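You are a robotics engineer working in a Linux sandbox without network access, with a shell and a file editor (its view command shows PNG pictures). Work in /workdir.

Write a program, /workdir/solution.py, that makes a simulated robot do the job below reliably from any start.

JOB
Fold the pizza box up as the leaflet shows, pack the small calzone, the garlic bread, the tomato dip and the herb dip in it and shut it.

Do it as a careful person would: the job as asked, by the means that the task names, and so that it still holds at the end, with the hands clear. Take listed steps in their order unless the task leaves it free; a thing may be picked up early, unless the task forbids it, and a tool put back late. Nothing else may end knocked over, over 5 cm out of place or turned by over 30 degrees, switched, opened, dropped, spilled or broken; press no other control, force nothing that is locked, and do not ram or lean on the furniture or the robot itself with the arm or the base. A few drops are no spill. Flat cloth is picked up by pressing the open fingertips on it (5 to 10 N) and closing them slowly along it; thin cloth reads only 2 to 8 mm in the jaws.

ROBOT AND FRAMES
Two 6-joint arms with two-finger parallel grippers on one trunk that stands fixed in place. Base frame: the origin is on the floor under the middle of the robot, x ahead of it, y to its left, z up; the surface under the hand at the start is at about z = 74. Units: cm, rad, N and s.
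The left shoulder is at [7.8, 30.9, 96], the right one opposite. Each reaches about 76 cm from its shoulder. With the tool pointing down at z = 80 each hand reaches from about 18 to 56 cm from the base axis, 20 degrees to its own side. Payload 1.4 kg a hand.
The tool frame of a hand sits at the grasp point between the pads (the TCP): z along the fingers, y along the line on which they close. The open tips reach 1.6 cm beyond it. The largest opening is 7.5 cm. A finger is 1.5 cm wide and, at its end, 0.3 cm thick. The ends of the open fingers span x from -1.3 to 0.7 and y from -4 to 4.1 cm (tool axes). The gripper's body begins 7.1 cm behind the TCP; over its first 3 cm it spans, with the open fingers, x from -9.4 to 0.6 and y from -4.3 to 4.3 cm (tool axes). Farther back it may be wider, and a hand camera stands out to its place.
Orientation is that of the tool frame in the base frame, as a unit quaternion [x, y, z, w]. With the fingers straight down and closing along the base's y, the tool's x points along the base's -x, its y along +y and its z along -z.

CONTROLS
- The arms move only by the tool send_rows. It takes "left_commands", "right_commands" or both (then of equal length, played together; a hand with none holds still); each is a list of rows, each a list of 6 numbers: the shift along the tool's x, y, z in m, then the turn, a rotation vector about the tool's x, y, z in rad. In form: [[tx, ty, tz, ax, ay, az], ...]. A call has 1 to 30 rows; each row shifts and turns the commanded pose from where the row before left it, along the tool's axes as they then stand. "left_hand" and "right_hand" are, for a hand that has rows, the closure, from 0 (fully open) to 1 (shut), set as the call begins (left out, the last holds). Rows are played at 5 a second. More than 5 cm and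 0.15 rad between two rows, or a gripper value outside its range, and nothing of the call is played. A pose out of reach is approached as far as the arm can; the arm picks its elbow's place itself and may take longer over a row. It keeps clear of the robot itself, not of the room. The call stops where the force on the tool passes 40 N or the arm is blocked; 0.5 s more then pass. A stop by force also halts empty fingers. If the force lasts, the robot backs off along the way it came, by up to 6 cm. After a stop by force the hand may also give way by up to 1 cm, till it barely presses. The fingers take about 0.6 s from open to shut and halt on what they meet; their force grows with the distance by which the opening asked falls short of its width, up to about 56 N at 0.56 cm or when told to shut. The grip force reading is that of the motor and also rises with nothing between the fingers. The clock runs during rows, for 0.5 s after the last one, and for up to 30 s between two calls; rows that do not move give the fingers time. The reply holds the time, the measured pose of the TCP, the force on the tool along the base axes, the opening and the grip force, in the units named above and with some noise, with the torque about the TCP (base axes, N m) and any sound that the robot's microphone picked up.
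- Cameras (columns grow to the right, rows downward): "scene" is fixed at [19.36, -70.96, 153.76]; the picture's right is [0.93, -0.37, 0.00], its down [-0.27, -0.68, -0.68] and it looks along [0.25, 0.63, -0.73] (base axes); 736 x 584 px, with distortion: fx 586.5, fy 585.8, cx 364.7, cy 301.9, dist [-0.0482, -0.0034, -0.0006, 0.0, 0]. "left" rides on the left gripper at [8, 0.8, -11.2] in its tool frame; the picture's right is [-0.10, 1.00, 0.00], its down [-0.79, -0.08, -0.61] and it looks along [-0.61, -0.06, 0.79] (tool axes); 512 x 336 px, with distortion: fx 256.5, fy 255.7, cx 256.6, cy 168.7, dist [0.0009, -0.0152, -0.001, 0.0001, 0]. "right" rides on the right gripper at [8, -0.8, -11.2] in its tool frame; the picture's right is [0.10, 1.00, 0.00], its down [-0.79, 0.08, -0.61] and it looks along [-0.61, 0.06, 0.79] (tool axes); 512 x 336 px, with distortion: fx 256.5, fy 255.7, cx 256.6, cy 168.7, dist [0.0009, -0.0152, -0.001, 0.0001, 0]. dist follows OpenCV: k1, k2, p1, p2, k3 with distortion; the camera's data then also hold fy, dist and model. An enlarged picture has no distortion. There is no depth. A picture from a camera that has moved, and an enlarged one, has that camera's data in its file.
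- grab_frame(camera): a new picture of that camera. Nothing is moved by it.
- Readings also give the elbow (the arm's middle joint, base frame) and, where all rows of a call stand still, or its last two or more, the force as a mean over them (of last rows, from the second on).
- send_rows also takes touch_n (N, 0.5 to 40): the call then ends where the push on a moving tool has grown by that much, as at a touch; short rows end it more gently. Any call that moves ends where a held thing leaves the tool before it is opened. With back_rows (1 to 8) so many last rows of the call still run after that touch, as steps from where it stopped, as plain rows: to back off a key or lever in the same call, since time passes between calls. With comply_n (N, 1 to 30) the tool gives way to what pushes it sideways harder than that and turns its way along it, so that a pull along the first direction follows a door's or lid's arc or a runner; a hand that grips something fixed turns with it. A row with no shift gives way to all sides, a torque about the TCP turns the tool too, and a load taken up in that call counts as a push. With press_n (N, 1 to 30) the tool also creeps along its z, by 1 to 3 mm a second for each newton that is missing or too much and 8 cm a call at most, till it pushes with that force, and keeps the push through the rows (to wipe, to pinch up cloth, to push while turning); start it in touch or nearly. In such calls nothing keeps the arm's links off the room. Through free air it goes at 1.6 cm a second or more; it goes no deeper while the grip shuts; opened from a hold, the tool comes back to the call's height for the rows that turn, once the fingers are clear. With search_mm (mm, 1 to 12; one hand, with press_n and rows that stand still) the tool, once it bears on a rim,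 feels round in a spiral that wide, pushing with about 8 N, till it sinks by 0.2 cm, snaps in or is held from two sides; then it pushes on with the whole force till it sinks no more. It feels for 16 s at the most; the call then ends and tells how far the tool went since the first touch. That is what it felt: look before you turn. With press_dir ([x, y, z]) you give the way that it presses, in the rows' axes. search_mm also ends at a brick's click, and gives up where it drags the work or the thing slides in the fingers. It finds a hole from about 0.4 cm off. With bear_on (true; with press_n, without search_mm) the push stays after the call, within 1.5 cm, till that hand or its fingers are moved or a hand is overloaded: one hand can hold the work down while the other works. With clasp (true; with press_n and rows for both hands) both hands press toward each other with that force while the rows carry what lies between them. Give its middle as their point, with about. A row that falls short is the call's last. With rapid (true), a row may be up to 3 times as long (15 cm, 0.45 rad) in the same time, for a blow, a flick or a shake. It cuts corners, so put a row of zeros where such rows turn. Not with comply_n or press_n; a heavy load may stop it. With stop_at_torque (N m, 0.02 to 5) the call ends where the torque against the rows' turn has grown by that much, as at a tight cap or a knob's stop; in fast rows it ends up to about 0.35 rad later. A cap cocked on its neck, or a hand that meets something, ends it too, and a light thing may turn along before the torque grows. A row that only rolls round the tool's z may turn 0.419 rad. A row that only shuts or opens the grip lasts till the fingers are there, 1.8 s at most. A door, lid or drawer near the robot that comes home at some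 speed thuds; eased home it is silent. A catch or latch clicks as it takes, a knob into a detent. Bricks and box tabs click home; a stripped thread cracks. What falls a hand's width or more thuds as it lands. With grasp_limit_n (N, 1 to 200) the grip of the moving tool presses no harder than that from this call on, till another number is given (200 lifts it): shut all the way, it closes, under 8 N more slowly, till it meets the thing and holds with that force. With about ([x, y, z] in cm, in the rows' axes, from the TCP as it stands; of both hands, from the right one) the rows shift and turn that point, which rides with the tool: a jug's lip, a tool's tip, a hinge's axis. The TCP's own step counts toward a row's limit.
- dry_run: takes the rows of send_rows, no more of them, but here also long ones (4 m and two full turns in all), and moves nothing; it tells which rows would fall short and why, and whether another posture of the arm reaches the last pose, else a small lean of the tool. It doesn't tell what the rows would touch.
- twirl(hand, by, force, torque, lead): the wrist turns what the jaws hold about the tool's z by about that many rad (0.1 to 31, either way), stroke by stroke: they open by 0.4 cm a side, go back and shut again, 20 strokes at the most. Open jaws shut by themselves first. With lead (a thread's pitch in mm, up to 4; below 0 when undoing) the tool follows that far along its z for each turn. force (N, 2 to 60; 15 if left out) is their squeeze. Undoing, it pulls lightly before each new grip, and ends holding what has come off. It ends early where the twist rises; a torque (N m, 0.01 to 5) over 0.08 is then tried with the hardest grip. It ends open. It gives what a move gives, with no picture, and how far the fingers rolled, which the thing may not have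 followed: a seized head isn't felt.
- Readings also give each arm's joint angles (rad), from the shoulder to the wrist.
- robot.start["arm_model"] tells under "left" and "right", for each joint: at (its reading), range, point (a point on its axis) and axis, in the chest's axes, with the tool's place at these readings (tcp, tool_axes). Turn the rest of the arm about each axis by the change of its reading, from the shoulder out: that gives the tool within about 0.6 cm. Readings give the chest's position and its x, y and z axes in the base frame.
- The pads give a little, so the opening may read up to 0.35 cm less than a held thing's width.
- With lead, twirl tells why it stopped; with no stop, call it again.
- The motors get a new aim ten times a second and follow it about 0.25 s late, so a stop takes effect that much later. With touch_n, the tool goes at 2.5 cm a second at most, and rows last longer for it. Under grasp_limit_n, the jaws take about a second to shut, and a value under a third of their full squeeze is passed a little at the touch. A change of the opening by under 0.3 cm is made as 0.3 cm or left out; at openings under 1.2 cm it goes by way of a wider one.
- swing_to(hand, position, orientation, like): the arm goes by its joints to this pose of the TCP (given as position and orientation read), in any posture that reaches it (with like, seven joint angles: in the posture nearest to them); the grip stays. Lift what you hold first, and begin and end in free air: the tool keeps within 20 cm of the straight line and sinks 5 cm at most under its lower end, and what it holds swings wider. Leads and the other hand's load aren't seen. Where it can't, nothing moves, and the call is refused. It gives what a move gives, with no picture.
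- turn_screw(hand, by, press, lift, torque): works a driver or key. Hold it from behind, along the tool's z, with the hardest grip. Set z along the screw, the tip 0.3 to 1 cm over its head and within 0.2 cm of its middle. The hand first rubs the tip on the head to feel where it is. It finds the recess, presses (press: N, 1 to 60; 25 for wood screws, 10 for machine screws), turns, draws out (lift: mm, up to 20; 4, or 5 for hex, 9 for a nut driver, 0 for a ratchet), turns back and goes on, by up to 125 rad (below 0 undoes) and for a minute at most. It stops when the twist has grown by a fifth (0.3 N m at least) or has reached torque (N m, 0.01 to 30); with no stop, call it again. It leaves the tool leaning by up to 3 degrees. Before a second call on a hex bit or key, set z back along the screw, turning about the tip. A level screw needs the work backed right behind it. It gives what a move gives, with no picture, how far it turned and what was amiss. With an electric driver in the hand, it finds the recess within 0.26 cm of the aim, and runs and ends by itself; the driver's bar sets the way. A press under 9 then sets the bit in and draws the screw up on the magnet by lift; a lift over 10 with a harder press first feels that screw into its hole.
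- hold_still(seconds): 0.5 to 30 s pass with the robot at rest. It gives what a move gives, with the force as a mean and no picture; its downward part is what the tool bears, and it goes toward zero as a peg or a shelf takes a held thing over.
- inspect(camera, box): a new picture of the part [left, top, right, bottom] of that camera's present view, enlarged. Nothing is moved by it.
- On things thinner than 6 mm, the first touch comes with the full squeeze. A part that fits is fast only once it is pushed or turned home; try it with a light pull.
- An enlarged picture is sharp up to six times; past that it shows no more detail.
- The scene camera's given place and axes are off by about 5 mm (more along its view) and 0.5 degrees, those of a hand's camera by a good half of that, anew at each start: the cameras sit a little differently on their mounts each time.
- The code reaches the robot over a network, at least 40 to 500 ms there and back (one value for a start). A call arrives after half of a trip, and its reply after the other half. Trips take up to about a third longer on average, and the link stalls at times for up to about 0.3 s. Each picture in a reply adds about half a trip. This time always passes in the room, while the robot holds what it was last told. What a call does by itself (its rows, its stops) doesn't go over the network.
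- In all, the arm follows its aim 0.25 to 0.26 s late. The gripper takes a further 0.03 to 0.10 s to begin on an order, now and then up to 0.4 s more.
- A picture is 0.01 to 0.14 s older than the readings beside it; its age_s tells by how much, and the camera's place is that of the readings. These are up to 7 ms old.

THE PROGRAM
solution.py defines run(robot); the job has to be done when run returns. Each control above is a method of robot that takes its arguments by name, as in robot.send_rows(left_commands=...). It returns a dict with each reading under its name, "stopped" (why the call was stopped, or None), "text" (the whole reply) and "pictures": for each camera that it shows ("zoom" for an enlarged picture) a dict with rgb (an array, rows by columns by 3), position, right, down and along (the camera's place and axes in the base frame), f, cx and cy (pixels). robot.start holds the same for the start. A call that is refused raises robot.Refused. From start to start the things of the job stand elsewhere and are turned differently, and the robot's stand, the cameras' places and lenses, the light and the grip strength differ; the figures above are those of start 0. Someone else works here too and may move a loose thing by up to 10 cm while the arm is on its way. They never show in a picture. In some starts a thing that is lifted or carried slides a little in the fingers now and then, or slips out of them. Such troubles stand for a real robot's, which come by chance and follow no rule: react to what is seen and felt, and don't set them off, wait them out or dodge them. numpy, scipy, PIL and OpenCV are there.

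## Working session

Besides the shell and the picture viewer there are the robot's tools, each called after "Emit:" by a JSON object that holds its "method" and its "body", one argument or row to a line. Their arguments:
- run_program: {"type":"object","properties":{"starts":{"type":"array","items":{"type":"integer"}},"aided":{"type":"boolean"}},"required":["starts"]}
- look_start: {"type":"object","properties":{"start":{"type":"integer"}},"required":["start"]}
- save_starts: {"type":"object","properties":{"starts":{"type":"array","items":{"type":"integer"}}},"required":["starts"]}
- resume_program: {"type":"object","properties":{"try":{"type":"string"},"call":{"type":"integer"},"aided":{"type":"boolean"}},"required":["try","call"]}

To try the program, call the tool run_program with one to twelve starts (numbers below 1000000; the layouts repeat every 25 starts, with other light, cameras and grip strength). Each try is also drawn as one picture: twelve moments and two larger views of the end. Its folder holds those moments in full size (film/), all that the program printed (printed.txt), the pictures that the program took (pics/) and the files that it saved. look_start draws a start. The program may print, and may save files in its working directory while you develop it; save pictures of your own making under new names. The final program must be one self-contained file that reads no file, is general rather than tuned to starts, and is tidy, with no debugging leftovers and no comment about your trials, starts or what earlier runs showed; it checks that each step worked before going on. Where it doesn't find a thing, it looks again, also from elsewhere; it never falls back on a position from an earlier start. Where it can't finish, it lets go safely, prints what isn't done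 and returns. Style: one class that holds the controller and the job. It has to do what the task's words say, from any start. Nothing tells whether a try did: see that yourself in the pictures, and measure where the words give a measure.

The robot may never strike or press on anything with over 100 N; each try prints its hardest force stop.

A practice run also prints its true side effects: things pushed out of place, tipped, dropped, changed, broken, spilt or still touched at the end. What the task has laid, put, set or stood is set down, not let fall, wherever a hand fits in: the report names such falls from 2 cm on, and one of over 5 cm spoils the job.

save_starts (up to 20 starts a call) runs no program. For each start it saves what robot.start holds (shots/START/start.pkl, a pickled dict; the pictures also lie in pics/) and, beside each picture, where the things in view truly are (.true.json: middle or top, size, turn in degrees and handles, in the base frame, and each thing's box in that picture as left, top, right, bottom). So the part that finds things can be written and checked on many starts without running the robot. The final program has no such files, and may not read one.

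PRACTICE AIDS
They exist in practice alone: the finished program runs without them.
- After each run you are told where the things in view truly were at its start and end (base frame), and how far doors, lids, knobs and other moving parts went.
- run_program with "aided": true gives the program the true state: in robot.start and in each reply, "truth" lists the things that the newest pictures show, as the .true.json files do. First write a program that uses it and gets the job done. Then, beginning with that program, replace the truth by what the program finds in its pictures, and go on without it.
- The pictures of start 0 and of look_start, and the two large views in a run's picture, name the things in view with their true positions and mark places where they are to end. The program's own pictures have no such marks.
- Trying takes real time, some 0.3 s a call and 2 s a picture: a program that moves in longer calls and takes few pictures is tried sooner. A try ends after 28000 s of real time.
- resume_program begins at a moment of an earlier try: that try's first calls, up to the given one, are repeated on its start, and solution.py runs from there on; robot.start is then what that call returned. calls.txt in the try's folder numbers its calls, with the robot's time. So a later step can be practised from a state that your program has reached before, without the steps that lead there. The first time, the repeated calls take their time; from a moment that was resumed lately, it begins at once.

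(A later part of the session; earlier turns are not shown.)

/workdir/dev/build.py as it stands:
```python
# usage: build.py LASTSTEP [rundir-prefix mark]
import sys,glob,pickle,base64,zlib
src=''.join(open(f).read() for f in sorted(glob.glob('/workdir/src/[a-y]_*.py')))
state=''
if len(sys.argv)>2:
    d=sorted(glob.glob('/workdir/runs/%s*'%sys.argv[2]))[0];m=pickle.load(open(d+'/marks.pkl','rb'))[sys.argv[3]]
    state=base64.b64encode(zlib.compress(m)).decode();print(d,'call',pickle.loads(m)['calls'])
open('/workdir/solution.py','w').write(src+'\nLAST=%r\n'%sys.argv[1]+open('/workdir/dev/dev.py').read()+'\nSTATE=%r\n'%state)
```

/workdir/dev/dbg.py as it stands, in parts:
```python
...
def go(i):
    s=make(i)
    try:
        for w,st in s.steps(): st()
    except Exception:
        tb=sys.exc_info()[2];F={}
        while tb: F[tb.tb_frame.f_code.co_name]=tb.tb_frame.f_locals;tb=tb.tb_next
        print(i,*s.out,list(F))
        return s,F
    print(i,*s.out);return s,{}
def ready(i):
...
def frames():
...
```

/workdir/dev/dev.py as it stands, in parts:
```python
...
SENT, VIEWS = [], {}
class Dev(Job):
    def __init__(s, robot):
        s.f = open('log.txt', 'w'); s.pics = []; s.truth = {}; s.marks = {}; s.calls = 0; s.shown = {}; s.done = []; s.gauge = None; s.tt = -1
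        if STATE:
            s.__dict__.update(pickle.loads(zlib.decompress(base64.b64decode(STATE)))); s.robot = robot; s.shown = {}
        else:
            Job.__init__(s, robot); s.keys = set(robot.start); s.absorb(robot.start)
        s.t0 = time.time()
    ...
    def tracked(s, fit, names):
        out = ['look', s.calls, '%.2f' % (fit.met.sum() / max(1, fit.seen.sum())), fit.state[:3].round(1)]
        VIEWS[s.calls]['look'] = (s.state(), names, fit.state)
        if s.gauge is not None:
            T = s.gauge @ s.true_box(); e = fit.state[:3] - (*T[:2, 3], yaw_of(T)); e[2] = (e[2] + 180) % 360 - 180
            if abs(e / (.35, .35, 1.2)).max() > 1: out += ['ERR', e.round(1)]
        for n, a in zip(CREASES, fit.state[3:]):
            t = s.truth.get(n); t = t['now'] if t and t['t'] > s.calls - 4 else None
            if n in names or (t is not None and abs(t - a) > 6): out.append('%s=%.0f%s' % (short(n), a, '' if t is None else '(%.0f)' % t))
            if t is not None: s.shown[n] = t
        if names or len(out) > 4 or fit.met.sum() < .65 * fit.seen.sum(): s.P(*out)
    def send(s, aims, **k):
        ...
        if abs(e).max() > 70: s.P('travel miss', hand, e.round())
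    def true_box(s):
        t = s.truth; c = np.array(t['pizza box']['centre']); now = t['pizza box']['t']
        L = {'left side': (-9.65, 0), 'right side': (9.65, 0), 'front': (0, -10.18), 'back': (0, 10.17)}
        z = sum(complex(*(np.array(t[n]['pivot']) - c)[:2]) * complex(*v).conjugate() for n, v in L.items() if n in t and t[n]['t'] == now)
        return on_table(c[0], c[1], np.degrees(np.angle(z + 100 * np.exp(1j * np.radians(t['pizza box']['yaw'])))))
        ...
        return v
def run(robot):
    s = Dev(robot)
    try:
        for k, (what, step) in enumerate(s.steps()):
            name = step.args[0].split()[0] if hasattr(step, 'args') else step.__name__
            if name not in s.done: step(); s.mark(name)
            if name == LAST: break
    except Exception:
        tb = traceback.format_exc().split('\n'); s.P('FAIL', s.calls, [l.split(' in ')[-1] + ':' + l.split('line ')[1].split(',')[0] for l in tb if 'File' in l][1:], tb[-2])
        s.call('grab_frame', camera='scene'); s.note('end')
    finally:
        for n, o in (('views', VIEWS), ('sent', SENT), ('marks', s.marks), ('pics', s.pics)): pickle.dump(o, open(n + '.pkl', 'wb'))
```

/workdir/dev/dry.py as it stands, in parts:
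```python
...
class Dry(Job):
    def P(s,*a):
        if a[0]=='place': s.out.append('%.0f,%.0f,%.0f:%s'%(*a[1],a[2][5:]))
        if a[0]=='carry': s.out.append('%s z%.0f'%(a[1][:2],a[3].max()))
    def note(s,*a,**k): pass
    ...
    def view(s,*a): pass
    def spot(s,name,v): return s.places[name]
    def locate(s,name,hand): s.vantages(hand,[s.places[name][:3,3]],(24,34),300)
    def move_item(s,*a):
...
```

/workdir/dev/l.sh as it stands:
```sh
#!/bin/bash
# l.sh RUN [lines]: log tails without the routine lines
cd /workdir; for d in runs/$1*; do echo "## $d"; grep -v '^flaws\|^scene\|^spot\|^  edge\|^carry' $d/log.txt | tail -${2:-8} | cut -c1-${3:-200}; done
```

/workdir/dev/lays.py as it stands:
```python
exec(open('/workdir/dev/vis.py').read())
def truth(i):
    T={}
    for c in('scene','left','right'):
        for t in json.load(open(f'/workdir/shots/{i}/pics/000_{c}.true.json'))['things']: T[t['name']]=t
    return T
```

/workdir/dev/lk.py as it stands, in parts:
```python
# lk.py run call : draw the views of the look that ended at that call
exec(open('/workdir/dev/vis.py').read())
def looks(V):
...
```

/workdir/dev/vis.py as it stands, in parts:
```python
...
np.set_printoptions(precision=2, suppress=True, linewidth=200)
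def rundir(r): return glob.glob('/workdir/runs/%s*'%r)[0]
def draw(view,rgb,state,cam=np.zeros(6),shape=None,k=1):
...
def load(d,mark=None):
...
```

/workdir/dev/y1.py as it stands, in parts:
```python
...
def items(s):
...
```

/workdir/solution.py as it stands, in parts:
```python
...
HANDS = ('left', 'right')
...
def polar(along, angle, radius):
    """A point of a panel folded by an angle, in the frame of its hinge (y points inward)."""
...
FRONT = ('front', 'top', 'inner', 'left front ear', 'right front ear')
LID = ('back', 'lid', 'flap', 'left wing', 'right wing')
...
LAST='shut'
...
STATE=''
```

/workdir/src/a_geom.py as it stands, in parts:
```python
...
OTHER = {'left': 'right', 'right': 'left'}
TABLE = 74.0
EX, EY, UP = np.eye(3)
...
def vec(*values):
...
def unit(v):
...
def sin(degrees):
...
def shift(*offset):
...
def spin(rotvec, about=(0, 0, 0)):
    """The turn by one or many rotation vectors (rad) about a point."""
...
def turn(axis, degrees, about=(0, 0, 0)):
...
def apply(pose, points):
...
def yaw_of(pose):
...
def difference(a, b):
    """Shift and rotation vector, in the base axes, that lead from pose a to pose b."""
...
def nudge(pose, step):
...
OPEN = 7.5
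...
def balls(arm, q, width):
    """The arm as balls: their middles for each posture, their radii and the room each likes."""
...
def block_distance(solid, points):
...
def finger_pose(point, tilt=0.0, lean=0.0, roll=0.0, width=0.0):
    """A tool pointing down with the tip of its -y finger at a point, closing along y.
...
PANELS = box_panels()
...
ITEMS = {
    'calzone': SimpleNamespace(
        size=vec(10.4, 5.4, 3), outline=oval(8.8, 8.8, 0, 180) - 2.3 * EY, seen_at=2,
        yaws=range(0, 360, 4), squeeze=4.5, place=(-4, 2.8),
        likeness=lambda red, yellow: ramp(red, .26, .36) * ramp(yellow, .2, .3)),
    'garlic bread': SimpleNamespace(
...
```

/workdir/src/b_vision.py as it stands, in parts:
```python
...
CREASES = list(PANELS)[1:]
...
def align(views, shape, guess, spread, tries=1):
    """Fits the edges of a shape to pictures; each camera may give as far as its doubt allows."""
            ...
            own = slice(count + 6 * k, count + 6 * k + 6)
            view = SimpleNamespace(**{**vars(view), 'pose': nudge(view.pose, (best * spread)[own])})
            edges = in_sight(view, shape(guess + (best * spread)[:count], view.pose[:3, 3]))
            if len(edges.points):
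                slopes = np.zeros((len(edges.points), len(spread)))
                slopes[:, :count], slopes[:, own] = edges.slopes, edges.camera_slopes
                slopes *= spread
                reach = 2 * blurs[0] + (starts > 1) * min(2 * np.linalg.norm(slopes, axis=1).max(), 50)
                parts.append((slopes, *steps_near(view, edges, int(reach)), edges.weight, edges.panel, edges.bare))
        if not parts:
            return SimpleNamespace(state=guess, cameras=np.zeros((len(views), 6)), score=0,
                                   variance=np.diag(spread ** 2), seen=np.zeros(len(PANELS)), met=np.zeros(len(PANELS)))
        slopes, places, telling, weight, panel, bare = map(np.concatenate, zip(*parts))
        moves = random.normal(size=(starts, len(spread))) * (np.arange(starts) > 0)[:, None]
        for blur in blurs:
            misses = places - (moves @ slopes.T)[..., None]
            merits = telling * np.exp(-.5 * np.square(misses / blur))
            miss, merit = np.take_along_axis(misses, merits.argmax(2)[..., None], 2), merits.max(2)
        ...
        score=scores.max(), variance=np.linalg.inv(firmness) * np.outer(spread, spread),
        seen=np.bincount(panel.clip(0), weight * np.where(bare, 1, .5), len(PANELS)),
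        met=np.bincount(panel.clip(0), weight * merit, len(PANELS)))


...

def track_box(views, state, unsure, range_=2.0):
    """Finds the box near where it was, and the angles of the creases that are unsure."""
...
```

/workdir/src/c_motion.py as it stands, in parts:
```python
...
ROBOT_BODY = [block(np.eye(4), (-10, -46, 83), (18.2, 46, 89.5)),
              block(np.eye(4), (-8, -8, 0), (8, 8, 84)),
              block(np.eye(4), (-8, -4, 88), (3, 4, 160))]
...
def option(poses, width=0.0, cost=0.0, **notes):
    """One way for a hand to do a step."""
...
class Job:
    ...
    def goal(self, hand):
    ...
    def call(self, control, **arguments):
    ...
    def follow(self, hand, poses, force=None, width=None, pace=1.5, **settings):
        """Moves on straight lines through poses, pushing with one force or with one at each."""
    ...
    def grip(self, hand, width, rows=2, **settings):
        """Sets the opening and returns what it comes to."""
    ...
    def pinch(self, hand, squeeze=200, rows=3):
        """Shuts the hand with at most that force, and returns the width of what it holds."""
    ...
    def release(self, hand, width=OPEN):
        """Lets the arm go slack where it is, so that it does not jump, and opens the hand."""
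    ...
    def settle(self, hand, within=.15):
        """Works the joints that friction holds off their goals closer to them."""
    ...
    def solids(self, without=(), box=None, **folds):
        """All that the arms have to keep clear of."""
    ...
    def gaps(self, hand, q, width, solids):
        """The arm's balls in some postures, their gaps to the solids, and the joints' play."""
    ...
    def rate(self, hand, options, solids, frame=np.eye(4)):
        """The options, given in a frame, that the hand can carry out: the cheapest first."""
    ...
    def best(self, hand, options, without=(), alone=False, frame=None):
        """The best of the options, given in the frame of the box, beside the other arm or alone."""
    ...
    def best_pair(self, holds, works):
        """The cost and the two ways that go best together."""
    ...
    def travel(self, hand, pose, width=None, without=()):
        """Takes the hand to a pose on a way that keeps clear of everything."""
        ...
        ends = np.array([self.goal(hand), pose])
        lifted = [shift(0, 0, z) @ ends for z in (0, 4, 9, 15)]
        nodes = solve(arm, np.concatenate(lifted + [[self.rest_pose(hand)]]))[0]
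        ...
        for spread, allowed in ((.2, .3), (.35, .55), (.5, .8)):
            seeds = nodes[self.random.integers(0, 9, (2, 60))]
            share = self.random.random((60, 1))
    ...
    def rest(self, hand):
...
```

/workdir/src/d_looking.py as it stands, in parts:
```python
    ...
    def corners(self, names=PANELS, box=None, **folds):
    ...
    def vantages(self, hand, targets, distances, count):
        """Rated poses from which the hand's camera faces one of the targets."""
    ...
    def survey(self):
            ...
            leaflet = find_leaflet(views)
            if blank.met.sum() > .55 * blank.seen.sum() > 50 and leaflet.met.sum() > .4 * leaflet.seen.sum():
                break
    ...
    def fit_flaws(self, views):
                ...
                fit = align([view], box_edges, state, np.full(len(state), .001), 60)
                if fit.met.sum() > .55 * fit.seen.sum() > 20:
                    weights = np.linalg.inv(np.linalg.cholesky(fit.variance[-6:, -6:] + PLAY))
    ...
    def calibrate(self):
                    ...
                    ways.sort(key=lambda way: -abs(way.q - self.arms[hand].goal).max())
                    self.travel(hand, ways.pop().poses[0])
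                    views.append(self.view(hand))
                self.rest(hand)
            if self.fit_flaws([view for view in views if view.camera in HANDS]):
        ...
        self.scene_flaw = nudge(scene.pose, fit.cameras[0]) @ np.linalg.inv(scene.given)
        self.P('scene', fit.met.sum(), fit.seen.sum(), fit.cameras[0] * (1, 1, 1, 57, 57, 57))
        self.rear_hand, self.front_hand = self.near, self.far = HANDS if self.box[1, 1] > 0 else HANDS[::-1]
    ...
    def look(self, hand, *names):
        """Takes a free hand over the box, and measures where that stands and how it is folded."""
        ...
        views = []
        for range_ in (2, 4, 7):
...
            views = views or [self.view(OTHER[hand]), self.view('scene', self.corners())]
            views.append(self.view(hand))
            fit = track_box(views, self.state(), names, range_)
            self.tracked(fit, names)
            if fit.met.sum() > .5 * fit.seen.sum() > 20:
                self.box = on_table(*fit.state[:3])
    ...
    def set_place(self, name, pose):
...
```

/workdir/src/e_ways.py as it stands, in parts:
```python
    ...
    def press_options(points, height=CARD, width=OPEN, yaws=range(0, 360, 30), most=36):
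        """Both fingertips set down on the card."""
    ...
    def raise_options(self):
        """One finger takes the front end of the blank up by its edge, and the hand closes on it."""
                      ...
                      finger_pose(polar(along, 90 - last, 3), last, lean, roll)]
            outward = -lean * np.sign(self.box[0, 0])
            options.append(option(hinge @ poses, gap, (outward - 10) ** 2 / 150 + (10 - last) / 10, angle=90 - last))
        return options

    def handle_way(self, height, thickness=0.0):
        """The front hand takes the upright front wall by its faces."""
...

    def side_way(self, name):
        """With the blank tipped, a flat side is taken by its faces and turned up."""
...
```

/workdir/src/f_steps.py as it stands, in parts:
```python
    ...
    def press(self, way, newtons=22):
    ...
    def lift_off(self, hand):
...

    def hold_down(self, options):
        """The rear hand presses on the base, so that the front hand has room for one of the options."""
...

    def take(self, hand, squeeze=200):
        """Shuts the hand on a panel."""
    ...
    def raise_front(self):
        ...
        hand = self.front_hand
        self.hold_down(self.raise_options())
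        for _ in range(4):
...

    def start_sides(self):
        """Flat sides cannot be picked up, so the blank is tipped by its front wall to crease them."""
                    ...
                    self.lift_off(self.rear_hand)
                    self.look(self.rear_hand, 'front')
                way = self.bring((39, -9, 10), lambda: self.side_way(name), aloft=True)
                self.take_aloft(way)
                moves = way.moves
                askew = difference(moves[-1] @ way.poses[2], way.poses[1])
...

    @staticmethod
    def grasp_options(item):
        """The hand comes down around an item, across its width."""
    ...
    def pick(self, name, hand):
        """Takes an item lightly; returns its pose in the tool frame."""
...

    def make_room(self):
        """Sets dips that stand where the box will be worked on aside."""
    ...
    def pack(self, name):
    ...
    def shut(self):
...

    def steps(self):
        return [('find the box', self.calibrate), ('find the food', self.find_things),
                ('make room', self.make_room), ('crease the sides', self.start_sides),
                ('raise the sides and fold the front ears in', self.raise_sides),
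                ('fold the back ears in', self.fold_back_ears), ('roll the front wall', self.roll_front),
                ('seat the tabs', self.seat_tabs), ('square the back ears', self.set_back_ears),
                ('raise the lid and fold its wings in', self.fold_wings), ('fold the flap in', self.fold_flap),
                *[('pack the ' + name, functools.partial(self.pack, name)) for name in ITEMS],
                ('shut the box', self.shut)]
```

```bash
cd /workdir && export OMP_NUM_THREADS=1 OPENBLAS_NUM_THREADS=1 && python3 - <<'E'
p='src/f_steps.py';s=open(p).read()
a=s.index("    @staticmethod\n    def grasp_options");b=s.index("    def make_room")
s=s[:a]+'''    def pick(self, name, hand, target):
        """Takes an item lightly, so that it can be set down at the target; returns the way there."""
        item = ITEMS[name]
        for _ in range(4):
            self.locate(name, hand)
            way = self.moving_way(name, hand, target)
            self.travel(hand, way.poses[0], OPEN)
            self.settle(hand, .25)
            again = self.spot(name, self.view(hand))
            if again is None or np.linalg.norm((again - self.places[name])[:2, 3]) > 1.3:
                continue
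            self.follow(hand, way.poses[1], pace=1)
            self.settle(hand, .2)
            width = self.pinch(hand, item.squeeze, rows=12)
            self.note('picked %.1f N' % self.reading[hand + '_finger_force'], hand)
            if item.size[1] - 2 < width < item.size[1] + 1.2:
                return way
            self.release(hand)
            self.follow(hand, way.poses[0])
        raise RuntimeError('the %s cannot be taken' % name)

    def move_item(self, name, hand, target):
        """Picks an item up and sets it down at a pose; False if it slips out on the way."""
        self.rest(OTHER[hand])
        way = self.pick(name, hand, target)
        width = self.reading[hand + '_grip_width']
        above, down = way.setting.poses
        for poses in (way.carrying.poses[:1], way.carrying.poses[1:], shift(0, 0, 1.2) @ down):
            self.follow(hand, poses, pace=2.5)
            self.settle(hand, .3)
            if self.reading[hand + '_grip_width'] < width - 2:
                self.grip(hand, OPEN)
                self.lift_off(hand)
                return False
        self.follow(hand, shift(0, 0, -.1) @ down, pace=.4)
        self.settle(hand, .2)
        self.note('set', hand)
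        self.release(hand, way.setting.width)
        self.follow(hand, above)
        self.set_place(name, target)
        return True

'''+s[b:]
open(p,'w').write(s)
p='src/e_ways.py';s=open(p).read()
s+='''
    # ------------------------------------------------------------ ways of moving the food

    @staticmethod
    def grasp_options(item):
        """The hand comes down around an item, across its width; a far one is taken with the very tips."""
        round_ = len(item.yaws) == 1
        grips = (itertools.product([0], range(0, 180, 15), [0]) if round_
                 else itertools.product((-3, -1.5, 0, 1.5, 3), (-10, 0, 10), (-10, 0, 10)))
        options = []
        for (along, yaw, tilt), lean, roll in itertools.product(grips, range(-52, 53, 4), (0, 180)):
            depth = np.interp(abs(lean), (40, 48), (1.3, .5))
            pose = turn(UP, yaw) @ finger_pose(0, tilt, lean, roll) @ shift(depth * .6 - .3, 0, depth)
            height = (2.4 if round_ else 2) + 2 * abs(sin(tilt))
            cost = along ** 2 / 2 + (tilt / 8) ** 2 + (lean / 25) ** 2 + (0 if round_ else yaw ** 2 / 100)
            options.append(option([shift(along, 0, height + z) @ pose for z in (4.5, 0)], OPEN, cost))
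        return options

    def setting_way(self, name, hand, grasp, target):
        """The hand sets an item down that it has taken at the pose grasp; it may land a little askew."""
        item, options = ITEMS[name], []
        for yaw, lean, tilt in itertools.product(
                range(0, 360, 15 if len(item.yaws) == 1 else 180), range(-24, 25, 6), (-6, 0, 6)):
            askew = spin(np.radians((tilt, lean, 0)), (-.5, 0, .3))
            pose = target @ turn(UP, yaw) @ np.linalg.inv(self.places[name]) @ grasp @ askew
            cost = (lean / 12) ** 2 + (tilt / 5) ** 2 + np.square(difference(grasp, pose)[3:]).sum() / 2
            options.append(option([shift(0, 0, 5) @ pose, pose], item.size[1] + 1.2, cost))
        return self.best(hand, options, [name], frame=np.eye(4))

    def carrying_way(self, name, hand, grasp, end):
        """The lowest way on which the hand takes an item from the pose grasp to above the pose end."""
        arm, size, shares = self.arms[hand], ITEMS[name].size, np.linspace(0, 1, 25)
        yaw, options = yaw_of(end @ np.linalg.inv(grasp)), []
        step = difference(grasp, turn(UP, -yaw, end[:3, 3]) @ end)
        for around in (yaw, yaw - 360 * np.sign(yaw)):
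            straight = [nudge(nudge(grasp, step * share), np.radians(np.r_[0, 0, 0, around * share * UP]))
                        for share in shares]
            for bow, height, rising in itertools.product(
                    range(-21, 22, 7), (2, 5, 7.5, 10, 14, 18, 22), (0, .2, .4, .6)):
                heights = np.interp(shares, (rising - .2, rising, .61, 1), (2, height, height, min(height, 7.5)))
                poses = np.array(straight)
                poses[:, :3, 3] += np.c_[bow * np.sin(np.pi * shares), heights] @ [unit(np.cross(UP, step[:3])), UP]
                options.append(option(poses, size[1], heights.mean() / 3 + abs(bow) / 20))
        a, b, _ = size / 2 - 1.5
        middles = list(itertools.product((-a, 0, a), (-b, b), [1.5]))
        arm.load = np.c_[apply(np.linalg.inv(grasp) @ self.places[name], middles), np.full(6, 1.5)]
        try:
            return self.best(hand, options, [name], frame=np.eye(4))
        finally:
            arm.load = arm.load[:0]

    def moving_way(self, name, hand, target):
        """The best grasp of an item from which there are ways to carry it and to set it down."""
        for way in self.rate(hand, self.grasp_options(ITEMS[name]), self.solids([name]), self.places[name])[:60]:
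            with contextlib.suppress(RuntimeError):
                way.setting = self.setting_way(name, hand, way.poses[1], target)
                way.carrying = self.carrying_way(name, hand, way.poses[1], way.setting.poses[1])
                self.P('carry', name, '%.1f %.1f %.1f' % (way.cost, way.setting.cost, way.carrying.cost), way.carrying.poses[::6, 2, 3] - TABLE)
                return way
        raise RuntimeError('no hand can get at the ' + name)
'''
open(p,'w').write(s)
p='src/a_geom.py';s=open(p).read()
s=s.replace("place=(-4, 2.8)","place=(-3.5, 2.8)")
open(p,'w').write(s)
E
sed -i "s/s.out.append('%s z%.0f'%(a\[1\]\[:2\],a\[3\].max()))/s.out.append('%s[%s]z%.0f'%(a[1][:2],a[2],a[3].max()))/; s/(24,34),300)/(24,34),30)/" dev/dry.py
cat > /tmp/t.py <<'E'
I=list(map(int,sys.argv[1:])) if 'sys' in dir() else None
import sys;I=list(map(int,sys.argv[1:]));sys.argv=sys.argv[:1]
exec(open('/workdir/dev/dbg.py').read())
for i in I:
    t=time.time();s=ready(i)
    for n in ITEMS:
        try: s.pack(n)
        except RuntimeError as e: s.out.append('FAIL %s %s'%(n,list(frames())[-2:]))
    print(i,*s.out,'%.0fs'%(time.time()-t))
E
cp /tmp/t.py dev/drypack.py
(python3 /tmp/t.py 0 1 2 3 4 5 6 7 8 9 10 11 12 > /tmp/a.txt &  python3 /tmp/t.py 13 14 15 16 17 18 19 20 21 22 23 24 > /tmp/b.txt; wait); cat /tmp/a.txt /tmp/b.txt
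```

```text
0 ca[0.1 0.5 3.1]z12 ga[0.0 3.1 3.6]z12 to[0.0 1.8 2.3]z10 he[0.4 0.7 2.3]z10 5s
1 ca[0.0 1.1 4.8]z17 ga[0.0 3.0 4.1]z17 to[0.0 1.4 2.3]z10 he[0.0 1.7 2.2]z10 4s
2 ca[1.0 1.4 4.4]z17 ga[0.0 4.0 3.5]z10 to[0.0 1.4 2.5]z10 he[0.0 1.6 2.2]z10 4s
3 ca[0.0 1.2 4.4]z12 ga[0.0 6.3 4.1]z12 to[0.0 0.9 2.6]z10 he[0.0 1.6 2.2]z10 5s
4 ca[0.0 2.5 4.4]z13 ga[1.7 2.8 3.0]z12 to[0.0 1.8 2.2]z10 he[0.0 1.1 2.2]z10 4s
5 ca[0.2 1.0 3.8]z17 ga[0.0 3.6 3.6]z12 to[0.0 1.8 2.3]z10 he[0.0 2.1 2.3]z10 5s
6 ca[0.4 0.4 3.0]z12 ga[0.0 3.2 3.4]z12 to[0.0 1.8 2.3]z10 he[0.0 1.2 2.3]z10 5s
7 ca[0.4 0.2 3.0]z12 ga[0.0 3.1 3.5]z12 to[0.0 1.2 2.3]z10 he[0.4 0.7 2.2]z10 5s
8 ca[3.8 2.9 3.1]z10 ga[1.9 1.1 3.4]z10 to[4.4 2.6 2.6]z11 he[0.0 1.1 2.3]z10 5s
9 ca[5.8 4.1 4.4]z13 ga[3.4 4.8 3.2]z11 to[0.4 1.6 2.2]z10 he[0.0 2.1 2.3]z10 6s
10 ca[2.8 2.5 2.7]z10 ga[0.5 0.8 2.9]z10 to[0.0 1.8 2.2]z10 he[0.4 0.7 2.2]z10 6s
11 ca[0.0 2.8 4.3]z12 ga[0.7 2.0 2.9]z12 to[0.4 1.6 2.3]z10 he[0.0 2.1 2.2]z10 7s
12 ca[0.0 3.9 6.4]z21 ga[0.3 3.4 3.5]z10 to[0.0 1.4 2.2]z10 he[6.7 2.5 3.7]z11 4s
13 ca[0.0 1.0 4.2]z17 ga[0.0 3.4 3.7]z10 to[0.4 1.6 2.2]z10 he[0.0 2.1 2.3]z10 5s
14 ca[0.1 4.6 4.4]z21 ga[1.8 4.9 3.8]z13 to[0.4 1.6 2.2]z10 he[0.0 2.1 2.2]z10 5s
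15 ca[6.9 3.4 3.9]z12 ga[1.7 1.2 3.0]z12 to[3.3 3.5 2.6]z11 he[0.4 0.7 2.2]z10 4s
16 ca[7.9 4.5 3.7]z12 ga[2.8 0.7 2.7]z10 to[0.4 2.2 2.3]z10 he[1.8 0.8 2.3]z10 4s
17 ca[0.0 4.2 5.0]z21 ga[0.1 4.4 3.7]z14 to[1.3 2.5 2.4]z10 he[0.0 1.6 2.3]z10 4s
18 ca[0.0 1.1 5.3]z21 ga[0.1 1.3 5.3]z11 to[0.0 1.1 2.3]z10 he[0.3 0.5 2.2]z11 5s
19 ca[1.4 5.2 6.4]z21 ga[1.3 9.3 4.8]z17 to[0.0 1.2 2.3]z10 he[0.0 1.4 2.3]z10 4s
20 ca[0.0 2.4 5.3]z21 ga[0.0 3.7 4.4]z10 to[0.0 1.2 2.2]z10 he[0.0 2.1 2.3]z10 5s
21 FAIL calzone ['pick', 'moving_way'] ga[1.3 1.7 2.7]z10 to[0.0 0.9 2.3]z10 he[0.0 2.1 2.3]z10 6s
22 ca[0.2 0.3 2.7]z11 ga[2.4 1.9 3.0]z10 to[0.0 2.9 4.8]z17 he[1.4 1.3 2.9]z10 4s
23 ca[0.0 2.1 4.6]z21 ga[0.7 1.3 2.7]z10 to[0.0 1.8 2.2]z10 he[0.0 2.1 2.2]z10 7s
24 ca[7.2 1.9 6.1]z17 ga[0.5 1.9 3.3]z11 to[0.4 2.2 2.2]z10 he[0.0 2.0 2.3]z10 7s
```

```bash
cd /workdir && export OMP_NUM_THREADS=1 OPENBLAS_NUM_THREADS=1 && cat > /tmp/t.py <<'E'
exec(open('/workdir/dev/dbg.py').read())
s,F=go(6)
print(poses['6'],np.linalg.inv(s.box)@s.held_at,s.arms['right'].goal)
s,F=go(20)
if 'travel' in F:
    L=F['travel'];print(L['at_ends'],L['nodes'][:2],L['ends'][:,:3,3],s.goal('right')[:3,3],F['sweep']['name'])
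E
python3 /tmp/t.py
```

```text
6 to[0.0 0.0 1.7]z8 39,-9,10:2.0 ['go', 'start_sides', 'bring', 'best_place']
[31.5, -8.5, -0.02697383615976895] [[ -1.    -0.     0.     1.5 ]
 [  0.     0.98   0.17 -10.98]
 [ -0.     0.17  -0.98   4.67]
 [  0.     0.     0.     1.  ]] [0.2  0.76 1.58 0.8  1.4  0.03]
20 he[0.0 0.0 1.3]z5 42,-16,14:3.6 44,-16,2:3.4 39,-16,10:2.5 42,-13,29:3.2 40,-13,25:3.4 ['go', 'fold_back_ears', 'sweep', 'travel']
[-0.47  0.73] [[-0.28 -0.11  2.05  1.09  1.44 -0.88]
 [ 1.08  0.79  1.35  1.01  1.31 -0.58]] [[28.77 37.67 94.58]
 [23.2  -6.75 82.45]] [ 42.61 -17.53  75.87] left back ear
```

```bash
cd /workdir && export OMP_NUM_THREADS=1 OPENBLAS_NUM_THREADS=1 && python3 - <<'E'
def sub(p,*pairs):
    s=open(p).read()
    for a,b in zip(pairs[::2],pairs[1::2]):
        assert s.count(a)==1,(a,s.count(a));s=s.replace(a,b)
    open(p,'w').write(s)
open('dev/sub.py','w').write('''def sub(p,*pairs):
    p='/workdir/'+p;s=open(p).read()
    for a,b in zip(pairs[::2],pairs[1::2]):
        assert s.count(a)==1,(a,s.count(a));s=s.replace(a,b)
    open(p,'w').write(s)
def put(p,start,end,text):
    p='/workdir/'+p;s=open(p).read();a=s.index(start);b=s.index(end,a+1) if end else len(s)
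    open(p,'w').write(s[:a]+text+s[b:])
''')
exec(open('dev/sub.py').read())
sub('src/e_ways.py',"""            outward = -lean * np.sign(self.box[0, 0])
            options.append(option(hinge @ poses, gap, (outward - 10) ** 2 / 150 + (10 - last) / 10, angle=90 - last))""",
"""            options.append(option(hinge @ poses, gap, lean ** 2 / 300 + (10 - last) / 10, angle=90 - last))""")
put('src/e_ways.py',"    def handle_way","    def side_way",'''    def handle_way(self, height, thickness, angle=90, outward=0):
        """The front hand takes the front wall by its faces, with the fingertips leaning outward."""
        hinge, liked = self.hinge('front') @ shift(0, thickness / 2, 0), -outward * np.sign(self.box[0, 0])
        options = [option([hinge @ finger_pose(polar(0, angle, z), 90 - angle, lean, roll) for z in (7.5, height)],
                          3.0, (lean - liked) ** 2 / 200)
                   for lean, roll in itertools.product(range(-20, 21, 10), (0, 180))]
        return self.best(self.front_hand, options, FRONT)

''')
sub('src/c_motion.py',"lifted = [shift(0, 0, z) @ ends for z in (0, 4, 9, 15)]","lifted = [shift(x, 0, z) @ ends for x, z in ((0, 0), (0, 4), (0, 9), (0, 15), (5, 4))]",
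"self.random.integers(0, 9, (2, 60))","self.random.integers(0, 11, (2, 60))")
sub('src/f_steps.py',"""                    self.look(self.rear_hand, 'front')
                way = self.bring""","""                    self.look(self.rear_hand, 'front')
                if side == self.near:
                    self.lean_outward()
                way = self.bring""",
"    def start_sides(self):",'''    def lean_outward(self):
        """Takes a new hold on the front wall, from which the blank can be tipped away from the robot."""
        self.rest(self.rear_hand)
        way = self.handle_way(3, 0, 80, 20)
        self.release(way.hand, 1.3)
        self.follow(way.hand, way.poses[1])
        self.settle(way.hand, .3)
        self.take(way.hand)
        self.held_at = way.poses[1]
        self.look(self.rear_hand)

    def start_sides(self):''')
put('src/f_steps.py',"    def hold_down","    def take(",'''    def hold_down(self):
        """The rear hand presses on the base, so that the front hand has room to work on the front wall."""
        for _ in range(3):
            if self.arms[self.rear_hand].force.any():
                return
            box, points = self.box, itertools.product((-3, 0, 3), (0, 4))
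            cost, hold, _ = self.best_pair(
                self.rate(self.rear_hand, self.press_options(points), self.solids(), box),
                self.rate(self.front_hand, self.raise_options(), self.solids(FRONT), box))
            if cost > 25:
                break
            self.rest(self.front_hand)
            self.press(hold)
            self.look(self.front_hand)
            if np.linalg.norm(difference(box, self.box)) > 2.5:
                self.lift_off(self.rear_hand)
        raise RuntimeError('the hands cannot get at the front wall')

''')
s=open('src/f_steps.py').read().replace("self.hold_down(self.raise_options())","self.hold_down()");open('src/f_steps.py','w').write(s)
put('src/f_steps.py',"    def steps(self)",None,'''    def steps(self):
        """What is to be done, how, and which creases that may leave at any angle."""
        sides, back_ears = ('left side', 'right side'), ('left back ear', 'right back ear')
        return [('find the box', self.calibrate, None),
                ('find the food', self.find_things, None),
                ('make room', self.make_room, None),
                ('crease the sides', self.start_sides, ('front', *sides)),
                ('raise the sides and fold the front ears in', self.raise_sides, ('front', *sides, *FRONT[3:])),
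                ('fold the back ears in', self.fold_back_ears, back_ears),
                ('roll the front wall', self.roll_front, FRONT[:3]),
                ('seat the tabs', self.seat_tabs, FRONT[:3]),
                ('square the back ears', self.set_back_ears, back_ears),
                ('raise the lid and fold its wings in', self.fold_wings, LID),
                ('fold the flap in', self.fold_flap, LID[:3]),
                *[('pack the ' + name, functools.partial(self.pack, name), ()) for name in ITEMS],
                ('shut the box', self.shut, LID[:3])]

    def attempt(self, what, step, creases):
        """Tries a step up to three times, each time from what the cameras then show."""
        for again in range(3):
            try:
                if again and creases is not None:
                    self.look(HANDS[again % 2], *creases)
                step()
                return True
            except (RuntimeError, self.robot.Refused) as trouble:
                print('Could not %s: %s.' % (what, trouble))
                self.stand_clear()
        return False

    def run(self):
        steps = self.steps()
        while steps and self.attempt(*steps[0]):
            steps.pop(0)
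        print('Not done: %s.' % ', '.join(step[0] for step in steps) if steps else 'The box is packed and shut.')
''')
open('src/z_run.py','w').write('''

def run(robot):
    Job(robot).run()
''')
sub('src/d_looking.py',"""                    self.travel(hand, ways.pop().poses[0])
                    views.append(self.view(hand))
""","""                    with contextlib.suppress(RuntimeError):
                        self.travel(hand, ways.pop().poses[0])
                        views.append(self.view(hand))
""","""            ways = self.vantages(hand, [self.corners(names or ['base']).mean(0)], (20 + range_, 32 + range_), 25)
            self.travel(hand, max(ways, key=merit).poses[0], OPEN)
""","""            with contextlib.suppress(RuntimeError):
                ways = self.vantages(hand, [self.corners(names or ['base']).mean(0)], (20 + range_, 32 + range_), 25)
                self.travel(hand, max(ways, key=merit).poses[0], OPEN)
""")
put('dev/dev.py',"def run(robot):",None,'''def run(robot):
    s = Dev(robot)
    try:
        for what, step, creases in s.steps():
            name = step.args[0].split()[0] if hasattr(step, 'args') else step.__name__
            if name not in s.done:
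                if not s.attempt(what, step, creases): break
                s.mark(name)
            if name == LAST: break
    except Exception:
        s.failed(); s.P('CRASH')
    finally:
        for n, o in (('views', VIEWS), ('sent', SENT), ('marks', s.marks), ('pics', s.pics)): pickle.dump(o, open(n + '.pkl', 'wb'))
''')
sub('dev/dev.py',"    def true_box(s):","""    def failed(s):
        tb = traceback.format_exc().split('\\n'); s.P('FAIL', s.calls, *[l.split(' in ')[-1] + ':' + l.split('line ')[1].split(',')[0] for l in tb if 'File' in l][1:], tb[-2])
        if s.truth: s.call('grab_frame', camera='scene'); s.note('end')
    def stand_clear(s):
        s.failed(); Job.stand_clear(s)
    def true_box(s):""",
"""        if STATE:
            s.__dict__.update(pickle.loads(zlib.decompress(base64.b64decode(STATE)))); s.robot = robot; s.shown = {}""",
"""        if STATE and robot.start['time_s'] > 1:
            states = [pickle.loads(zlib.decompress(base64.b64decode(x))) for x in STATE]
            s.__dict__.update(min(states, key=lambda d: abs(d['reading']['time_s'] - robot.start['time_s']) / 100 + sum(abs(np.subtract(d['reading'][h + '_position'], robot.start[h + '_position'])).sum() for h in HANDS))); s.robot = robot; s.shown = {}""")
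open('dev/build.py','w').write('''# usage: build.py LASTSTEP [rundir-prefix mark]...
import sys,glob,pickle,base64,zlib
src=''.join(open(f).read() for f in sorted(glob.glob('/workdir/src/[a-y]_*.py')))
state=[]
for r,mark in zip(sys.argv[2::2],sys.argv[3::2]):
    d=sorted(glob.glob('/workdir/runs/%s*'%r))[0];m=pickle.loads(pickle.load(open(d+'/marks.pkl','rb'))[mark])
    m['reading']={k:v for k,v in m['reading'].items() if k not in('pictures','truth')}
    state.append(base64.b64encode(zlib.compress(pickle.dumps(m))).decode());print(d.split('/')[-1],'call',m['calls'])
open('/workdir/solution.py','w').write(src+'\\nLAST=%r\\n'%sys.argv[1]+open('/workdir/dev/dev.py').read()+'\\nSTATE=%r\\n'%state)
''')
sub('dev/vis.py',"glob.glob('/workdir/runs/%s*'%r)[0]","sorted(glob.glob('/workdir/runs/%s*'%r))[0]")
E
(python3 dev/dry.py 0 6 1 2 > /tmp/a.txt &  python3 dev/dry.py 20 22 19 18 > /tmp/b.txt; wait); cat /tmp/a.txt /tmp/b.txt | sed 's/\[[^]]*\]//g'
```

```text
0 FAIL  ValueError: too many values to unpack (expected 2) 0s
6 FAIL  ValueError: too many values to unpack (expected 2) 0s
1 FAIL  ValueError: too many values to unpack (expected 2) 0s
2 FAIL  ValueError: too many values to unpack (expected 2) 0s
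20 FAIL  ValueError: too many values to unpack (expected 2) 0s
22 FAIL  ValueError: too many values to unpack (expected 2) 0s
19 FAIL  ValueError: too many values to unpack (expected 2) 0s
18 FAIL  ValueError: too many values to unpack (expected 2) 0s
```

```bash
cd /workdir && export OMP_NUM_THREADS=1 OPENBLAS_NUM_THREADS=1 && sed -i 's/for w,st in s.steps()/for w,st,_ in s.steps()/' dev/dry.py dev/dbg.py
(python3 dev/dry.py 0 6 1 2 > /tmp/a.txt &  python3 dev/dry.py 20 22 19 18 > /tmp/b.txt; wait); cat /tmp/a.txt /tmp/b.txt | sed 's/\[[^]]*\]//g'
```

```text
0 hez5 toz5 42,-9,14:2.5 44,-9,6:2.4 39,-9,10:1.4 39,-3,21:1.0 40,-3,13:2.2 39,-3,20:0.8 39,-3,20:0.3 43,-12,19:1.4 43,-17,19:0.0 44,-20,17:0.8 40,-12,13:0.4 40,-12,13:0.6 caz12 gaz12 toz10 hez10 22s
6 toz8 39,-9,10:2.0 44,-9,6:2.4 39,-9,10:1.4 39,-3,21:1.0 40,-3,13:2.2 39,-3,20:0.8 39,-3,20:0.3 43,-12,19:1.4 43,-17,19:0.0 44,-20,17:0.8 40,-12,13:0.4 40,-12,13:0.6 caz12 gaz14 toz10 hez10 21s
1 42,-12,10:2.9 44,-14,6:2.6 39,-9,10:1.4 39,-3,21:1.0 42,-3,21:2.0 39,-3,20:0.8 39,-3,20:0.3 43,-12,19:1.4 43,-17,19:0.0 44,-20,17:0.8 40,-12,13:0.4 40,-12,13:0.6 caz21 gaz17 toz10 hez10 19s
2 toz5 42,-12,14:2.8 44,-12,6:2.4 39,-12,10:1.5 39,-6,21:1.0 39,-8,13:3.3 39,-6,20:0.9 39,-6,20:0.4 43,-12,19:1.4 43,-17,19:0.0 44,-20,17:0.8 40,-12,13:0.4 40,-12,13:0.6 caz17 gaz10 toz10 hez10 25s
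20 hez5 42,-16,14:3.6 44,-14,6:2.6 39,-16,10:2.5 42,-13,29:3.2 40,-13,25:3.4 FAIL fold_back_ears sweep travel RuntimeError: the left hand finds no way 13s
22 45,9,158:4.0 44,9,174:2.4 42,9,170:2.6 44,3,159:1.9 44,3,163:2.3 44,3,160:0.9 44,3,160:1.1 43,12,161:1.4 43,17,161:0.0 44,18,163:0.9 43,10,167:0.6 43,12,167:0.8 caz11 gaz10 toz21 hez13 23s
19 42,-9,6:4.3 42,-9,2:3.5 42,-9,6:3.5 45,-0,21:3.5 44,-3,17:2.3 45,-6,20:1.4 45,-6,20:1.4 43,-14,11:1.5 43,-17,15:0.2 44,-20,17:0.8 43,-10,13:0.6 43,-12,13:0.8 caz21 gaz17 toz10 hez10 18s
18 42,-16,14:3.6 44,-16,6:3.0 39,-16,10:2.5 40,-16,21:3.7 42,-13,29:4.2 40,-13,24:2.0 40,-13,24:1.5 37,-22,3:4.3 43,-17,19:0.0 44,-20,17:0.8 40,-12,13:0.4 40,-12,13:0.6 caz21 gaz21 toz10 hez11 21s
```

```bash
cd /workdir && export OMP_NUM_THREADS=1 OPENBLAS_NUM_THREADS=1 && cat > /tmp/t.py <<'E'
exec(open('/workdir/dev/dbg.py').read())
s,F=go(20)
L=F['travel'];a=s.arms['left']
for k in (1,3,5,7,9):
    b=balls(a,L['nodes'][k],L['widest'])
    g=np.array([block_distance(so,b.middle[0])-b.radius for so in ROBOT_BODY+L['solids']]);g[:3,:5]=99
    d=cdist(b.middle[0],L['other'].middle[0])-b.radius[:,None]-L['other'].radius
    print(k,L['nodes'][k],'%.1f'%g.min(),np.unravel_index(g.argmin(),g.shape),'%.1f'%d.min(),np.unravel_index(d.argmin(),d.shape),L['widest'])
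E
python3 /tmp/t.py | sed 's/np.int64//g'
```

```text
20 he[0.0 0.0 1.3]z5 42,-16,14:3.6 44,-14,6:2.6 39,-16,10:2.5 42,-13,29:3.2 40,-13,25:3.4 ['go', 'fold_back_ears', 'sweep', 'travel']
1 [ 1.08  0.79  1.35  1.01  1.31 -0.58] 1.1 ((0), (77)) 3.2 ((20), (14)) 4
3 [ 1.08  0.74  1.27  1.14  1.31 -0.58] 2.1 ((0), (71)) 0.8 ((20), (13)) 4
5 [ 1.08  0.72  1.11  1.29  1.31 -0.58] 2.9 ((0), (60)) -2.7 ((20), (10)) 4
7 [ 1.08  0.76  0.8   1.29  1.31 -0.58] 8.4 ((2), (7)) -7.5 ((20), (9)) 4
9 [ 0.99  0.87  1.04  1.27  1.31 -0.67] 5.9 ((17), (42)) -3.5 ((20), (14)) 4
```

```bash
cd /workdir && export OMP_NUM_THREADS=1 OPENBLAS_NUM_THREADS=1 && python3 - <<'E'
exec(open('dev/sub.py').read())
sub('src/c_motion.py',"lifted = [shift(x, 0, z) @ ends for x, z in ((0, 0), (0, 4), (0, 9), (0, 15), (5, 4))]",
"""aside = vec(3, arm.point[0, 1] / 3, 1)
        lifted = [shift(offset) @ ends for offset in (0 * UP, 4 * UP, 9 * UP, 15 * UP, aside)]""")
E
(python3 dev/dry.py 20 > /tmp/a.txt &  python3 dev/dry.py 18 > /tmp/b.txt; wait); cat /tmp/a.txt /tmp/b.txt | sed 's/\[[^]]*\]//g'
cat > /tmp/t.py <<'E'
exec(open('/workdir/dev/lk.py').read())
for r in ('065_start5','065_start22','065_start19','065_start0'):
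    J,V=load(rundir(r));o=[]
    for L in looks(V):
        st,names,_=L[-1].look;st=st.copy()
        for sd in('left','right'):
            if st[3+CREASES.index(sd+' side')]: st[3+CREASES.index(sd+' front ear')]=-10
        t=time.time();f=track_box(L,st,names);t=time.time()-t
        bad=[]
        for d in ((6,5,0),(-4,7,20),(0,-9,0)):
            g=track_box(L,st+np.r_[d,0*st[3:]],(),2);bad.append('%.2f%s'%(g.met.sum()/g.seen.sum(),'*'*int(np.linalg.norm((g.state-f.state)[:2])<.6)))
        o.append('%.2f(%s)%.0fs'%(f.met.sum()/f.seen.sum(),' '.join(bad),t))
    print(r,*o)
E
python3 /tmp/t.py
```

```text
20 hez5 42,-16,14:3.6 44,-14,6:2.6 39,-16,10:2.5 42,-13,29:3.2 40,-13,25:3.4 40,-10,28:1.7 40,-10,28:1.3 43,-17,19:3.6 43,-17,19:0.0 44,-20,17:0.8 40,-12,13:0.4 40,-12,9:0.6 caz21 gaz10 toz10 hez10 23s
18 42,-16,14:3.6 44,-16,6:3.0 39,-16,10:2.5 40,-16,21:3.7 42,-13,29:4.2 40,-13,24:2.0 40,-13,24:1.5 37,-22,3:4.3 43,-17,19:0.0 44,-20,17:0.8 40,-12,13:0.4 40,-12,13:0.6 caz21 gaz21 toz10 hez11 20s
065_start5 0.65(0.13 0.08 0.22)0s 0.63(0.02 0.06 0.28)0s 0.65(0.12 0.05 0.19)0s 0.63(0.08 0.07 0.18)0s 0.66(0.06 0.04 0.20)0s 0.51(0.04 0.05 0.17)0s 0.52(0.12 0.05 0.22)1s 0.56(0.29 0.07 0.25)1s
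065_start22 0.75(0.26 0.10 0.41)0s 0.82(0.30 0.04 0.47)0s 0.78(0.26 0.07 0.41)0s 0.76(0.26 0.08 0.19)0s 0.67(0.17 0.09 0.23)0s 0.73(0.23 0.07 0.20)0s 0.76(0.27 0.11 0.19)0s 0.61(0.20 0.06 0.60*)1s 0.62(0.26 0.06 0.59*)1s 0.62(0.31 0.06 0.57*)1s
065_start19 0.87(0.18 0.14 0.27)0s 0.74(0.05 0.04 0.27)0s 0.73(0.07 0.07 0.21)0s 0.71(0.05 0.10 0.19)0s 0.76(0.07 0.08 0.23)0s 0.62(0.11 0.06 0.24)0s 0.61(0.08 0.06 0.25)1s 0.60(0.27 0.06 0.24)1s
065_start0 0.82(0.07 0.10 0.30)0s 0.77(0.04 0.05 0.25)0s 0.77(0.11 0.08 0.27)0s 0.70(0.07 0.05 0.19)0s 0.78(0.07 0.12 0.23)0s 0.72(0.13 0.05 0.31)0s 0.69(0.10 0.15 0.32)0s 0.70(0.71* 0.09 0.26)1s 0.69(0.11 0.10 0.28)1s
```

```bash
cd /workdir && export OMP_NUM_THREADS=1 OPENBLAS_NUM_THREADS=1 && python3 - <<'E'
exec(open('dev/sub.py').read())
put('src/b_vision.py',"def track_box",None,'''def track_box(views, state, unsure, searches):
    """Finds the box, which may have been moved, and the angles of the creases that are unsure."""
    open_ = np.r_[[False] * 3, np.isin(CREASES, unsure)]
    spread, fits = np.r_[2, 2, 5, np.where(state[3:], 3, .7)], []
    for k, move in enumerate(np.random.default_rng(searches).normal(0, (5, 5, 10), (searches, 3))):
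        guess = np.r_[state[:3] + move * (k > 0), state[3:]]
        fits.append(align(views, functools.partial(box_edges, unsure=unsure), guess, spread, 40))
        if fits[-1].match > .62:
            break
    fit = max(fits, key=lambda fit: fit.score)
    spread = np.where(open_, 9, np.r_[.3, .3, 1, spread[3:]])
    for name in unsure * min(len(unsure), 2):
        chosen = np.arange(len(state)) == 3 + CREASES.index(name)
        state = np.where(open_, fit.state, np.r_[fit.state[:3], state[3:]])
        fits = [align(views, box_edges, np.where(chosen, angle, state), spread, 8)
                for angle in (*state[chosen], *range(-5, 120, 20))]
        fit = max(fits, key=lambda fit: fit.score)
    return fit
''')
sub('src/b_vision.py',"""            return SimpleNamespace(state=guess, cameras=np.zeros((len(views), 6)), score=0,
                                   variance=np.diag(spread ** 2), seen=np.zeros(len(PANELS)), met=np.zeros(len(PANELS)))
        slopes, places, telling, weight, panel, bare =""","""            return SimpleNamespace(state=guess, cameras=np.zeros((len(views), 6)), score=-np.inf, match=0)
        slopes, places, telling, weight, bare =""","edges.weight, edges.panel, edges.bare))","edges.weight, edges.bare))",
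"""        seen=np.bincount(panel.clip(0), weight * np.where(bare, 1, .5), len(PANELS)),
        met=np.bincount(panel.clip(0), weight * merit, len(PANELS)))""","""        match=weight @ merit / max(weight @ np.where(bare, 1, .5), 40))""")
sub('src/d_looking.py',"blank.met.sum() > .55 * blank.seen.sum() > 50 and leaflet.met.sum() > .4 * leaflet.seen.sum()","blank.match > .55 and leaflet.match > .4",
"fit.met.sum() > .55 * fit.seen.sum() > 20","fit.match > .55","fit.met.sum() > .5 * fit.seen.sum() > 20","fit.match > enough",
"self.P('scene', fit.met.sum(), fit.seen.sum(),","self.P('scene', fit.match,",
"for range_ in (2, 4, 7):","for searches, enough in ((1, .56), (15, .5), (80, .45)):","(20 + range_, 32 + range_)","(22 + len(views), 34 + len(views))","names, range_)","names, searches)")
s=open('dev/dev.py').read().replace("(fit.met.sum() / max(1, fit.seen.sum()))","fit.match").replace("fit.met.sum() < .65 * fit.seen.sum()","fit.match < .6");open('dev/dev.py','w').write(s)
E
cat > /tmp/t.py <<'E'
exec(open('/workdir/dev/lk.py').read())
for r in ('065_start22','065_start0'):
    J,V=load(rundir(r));o=[]
    for L in looks(V)[::2]:
        st,names,_=L[-1].look;st=st.copy()
        for sd in('left','right'):
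            if st[3+CREASES.index(sd+' side')]: st[3+CREASES.index(sd+' front ear')]=-10
        f=track_box(L,st,names,1);t=time.time()
        bad=[]
        for d in ((7,7,0),(-4,7,20),(0,-10,0)):
            g=track_box(L,st+np.r_[d,0*st[3:]],(),80);bad.append('%.2f%s'%(g.match,'*'*int(np.linalg.norm((g.state-f.state)[:2])<.6)))
        o.append('%.2f(%s)%.0fs'%(f.match,' '.join(bad),time.time()-t))
    print(r,*o)
E
python3 /tmp/t.py
```

```text
065_start22 0.75(0.74* 0.74* 0.71*)1s 0.78(0.78* 0.76* 0.73*)2s 0.67(0.64* 0.60* 0.65*)7s 0.76(0.74* 0.73* 0.73*)2s 0.62(0.61* 0.59* 0.62*)31s
065_start0 0.82(0.82* 0.79* 0.83*)1s 0.77(0.76* 0.76* 0.76*)1s 0.78(0.78* 0.79* 0.78*)2s 0.69(0.70* 0.59* 0.65*)8s 0.69(0.67* 0.68* 0.69*)1s
```

```bash
cd /workdir
python3 dev/build.py shut
```

```text
(no output)
```

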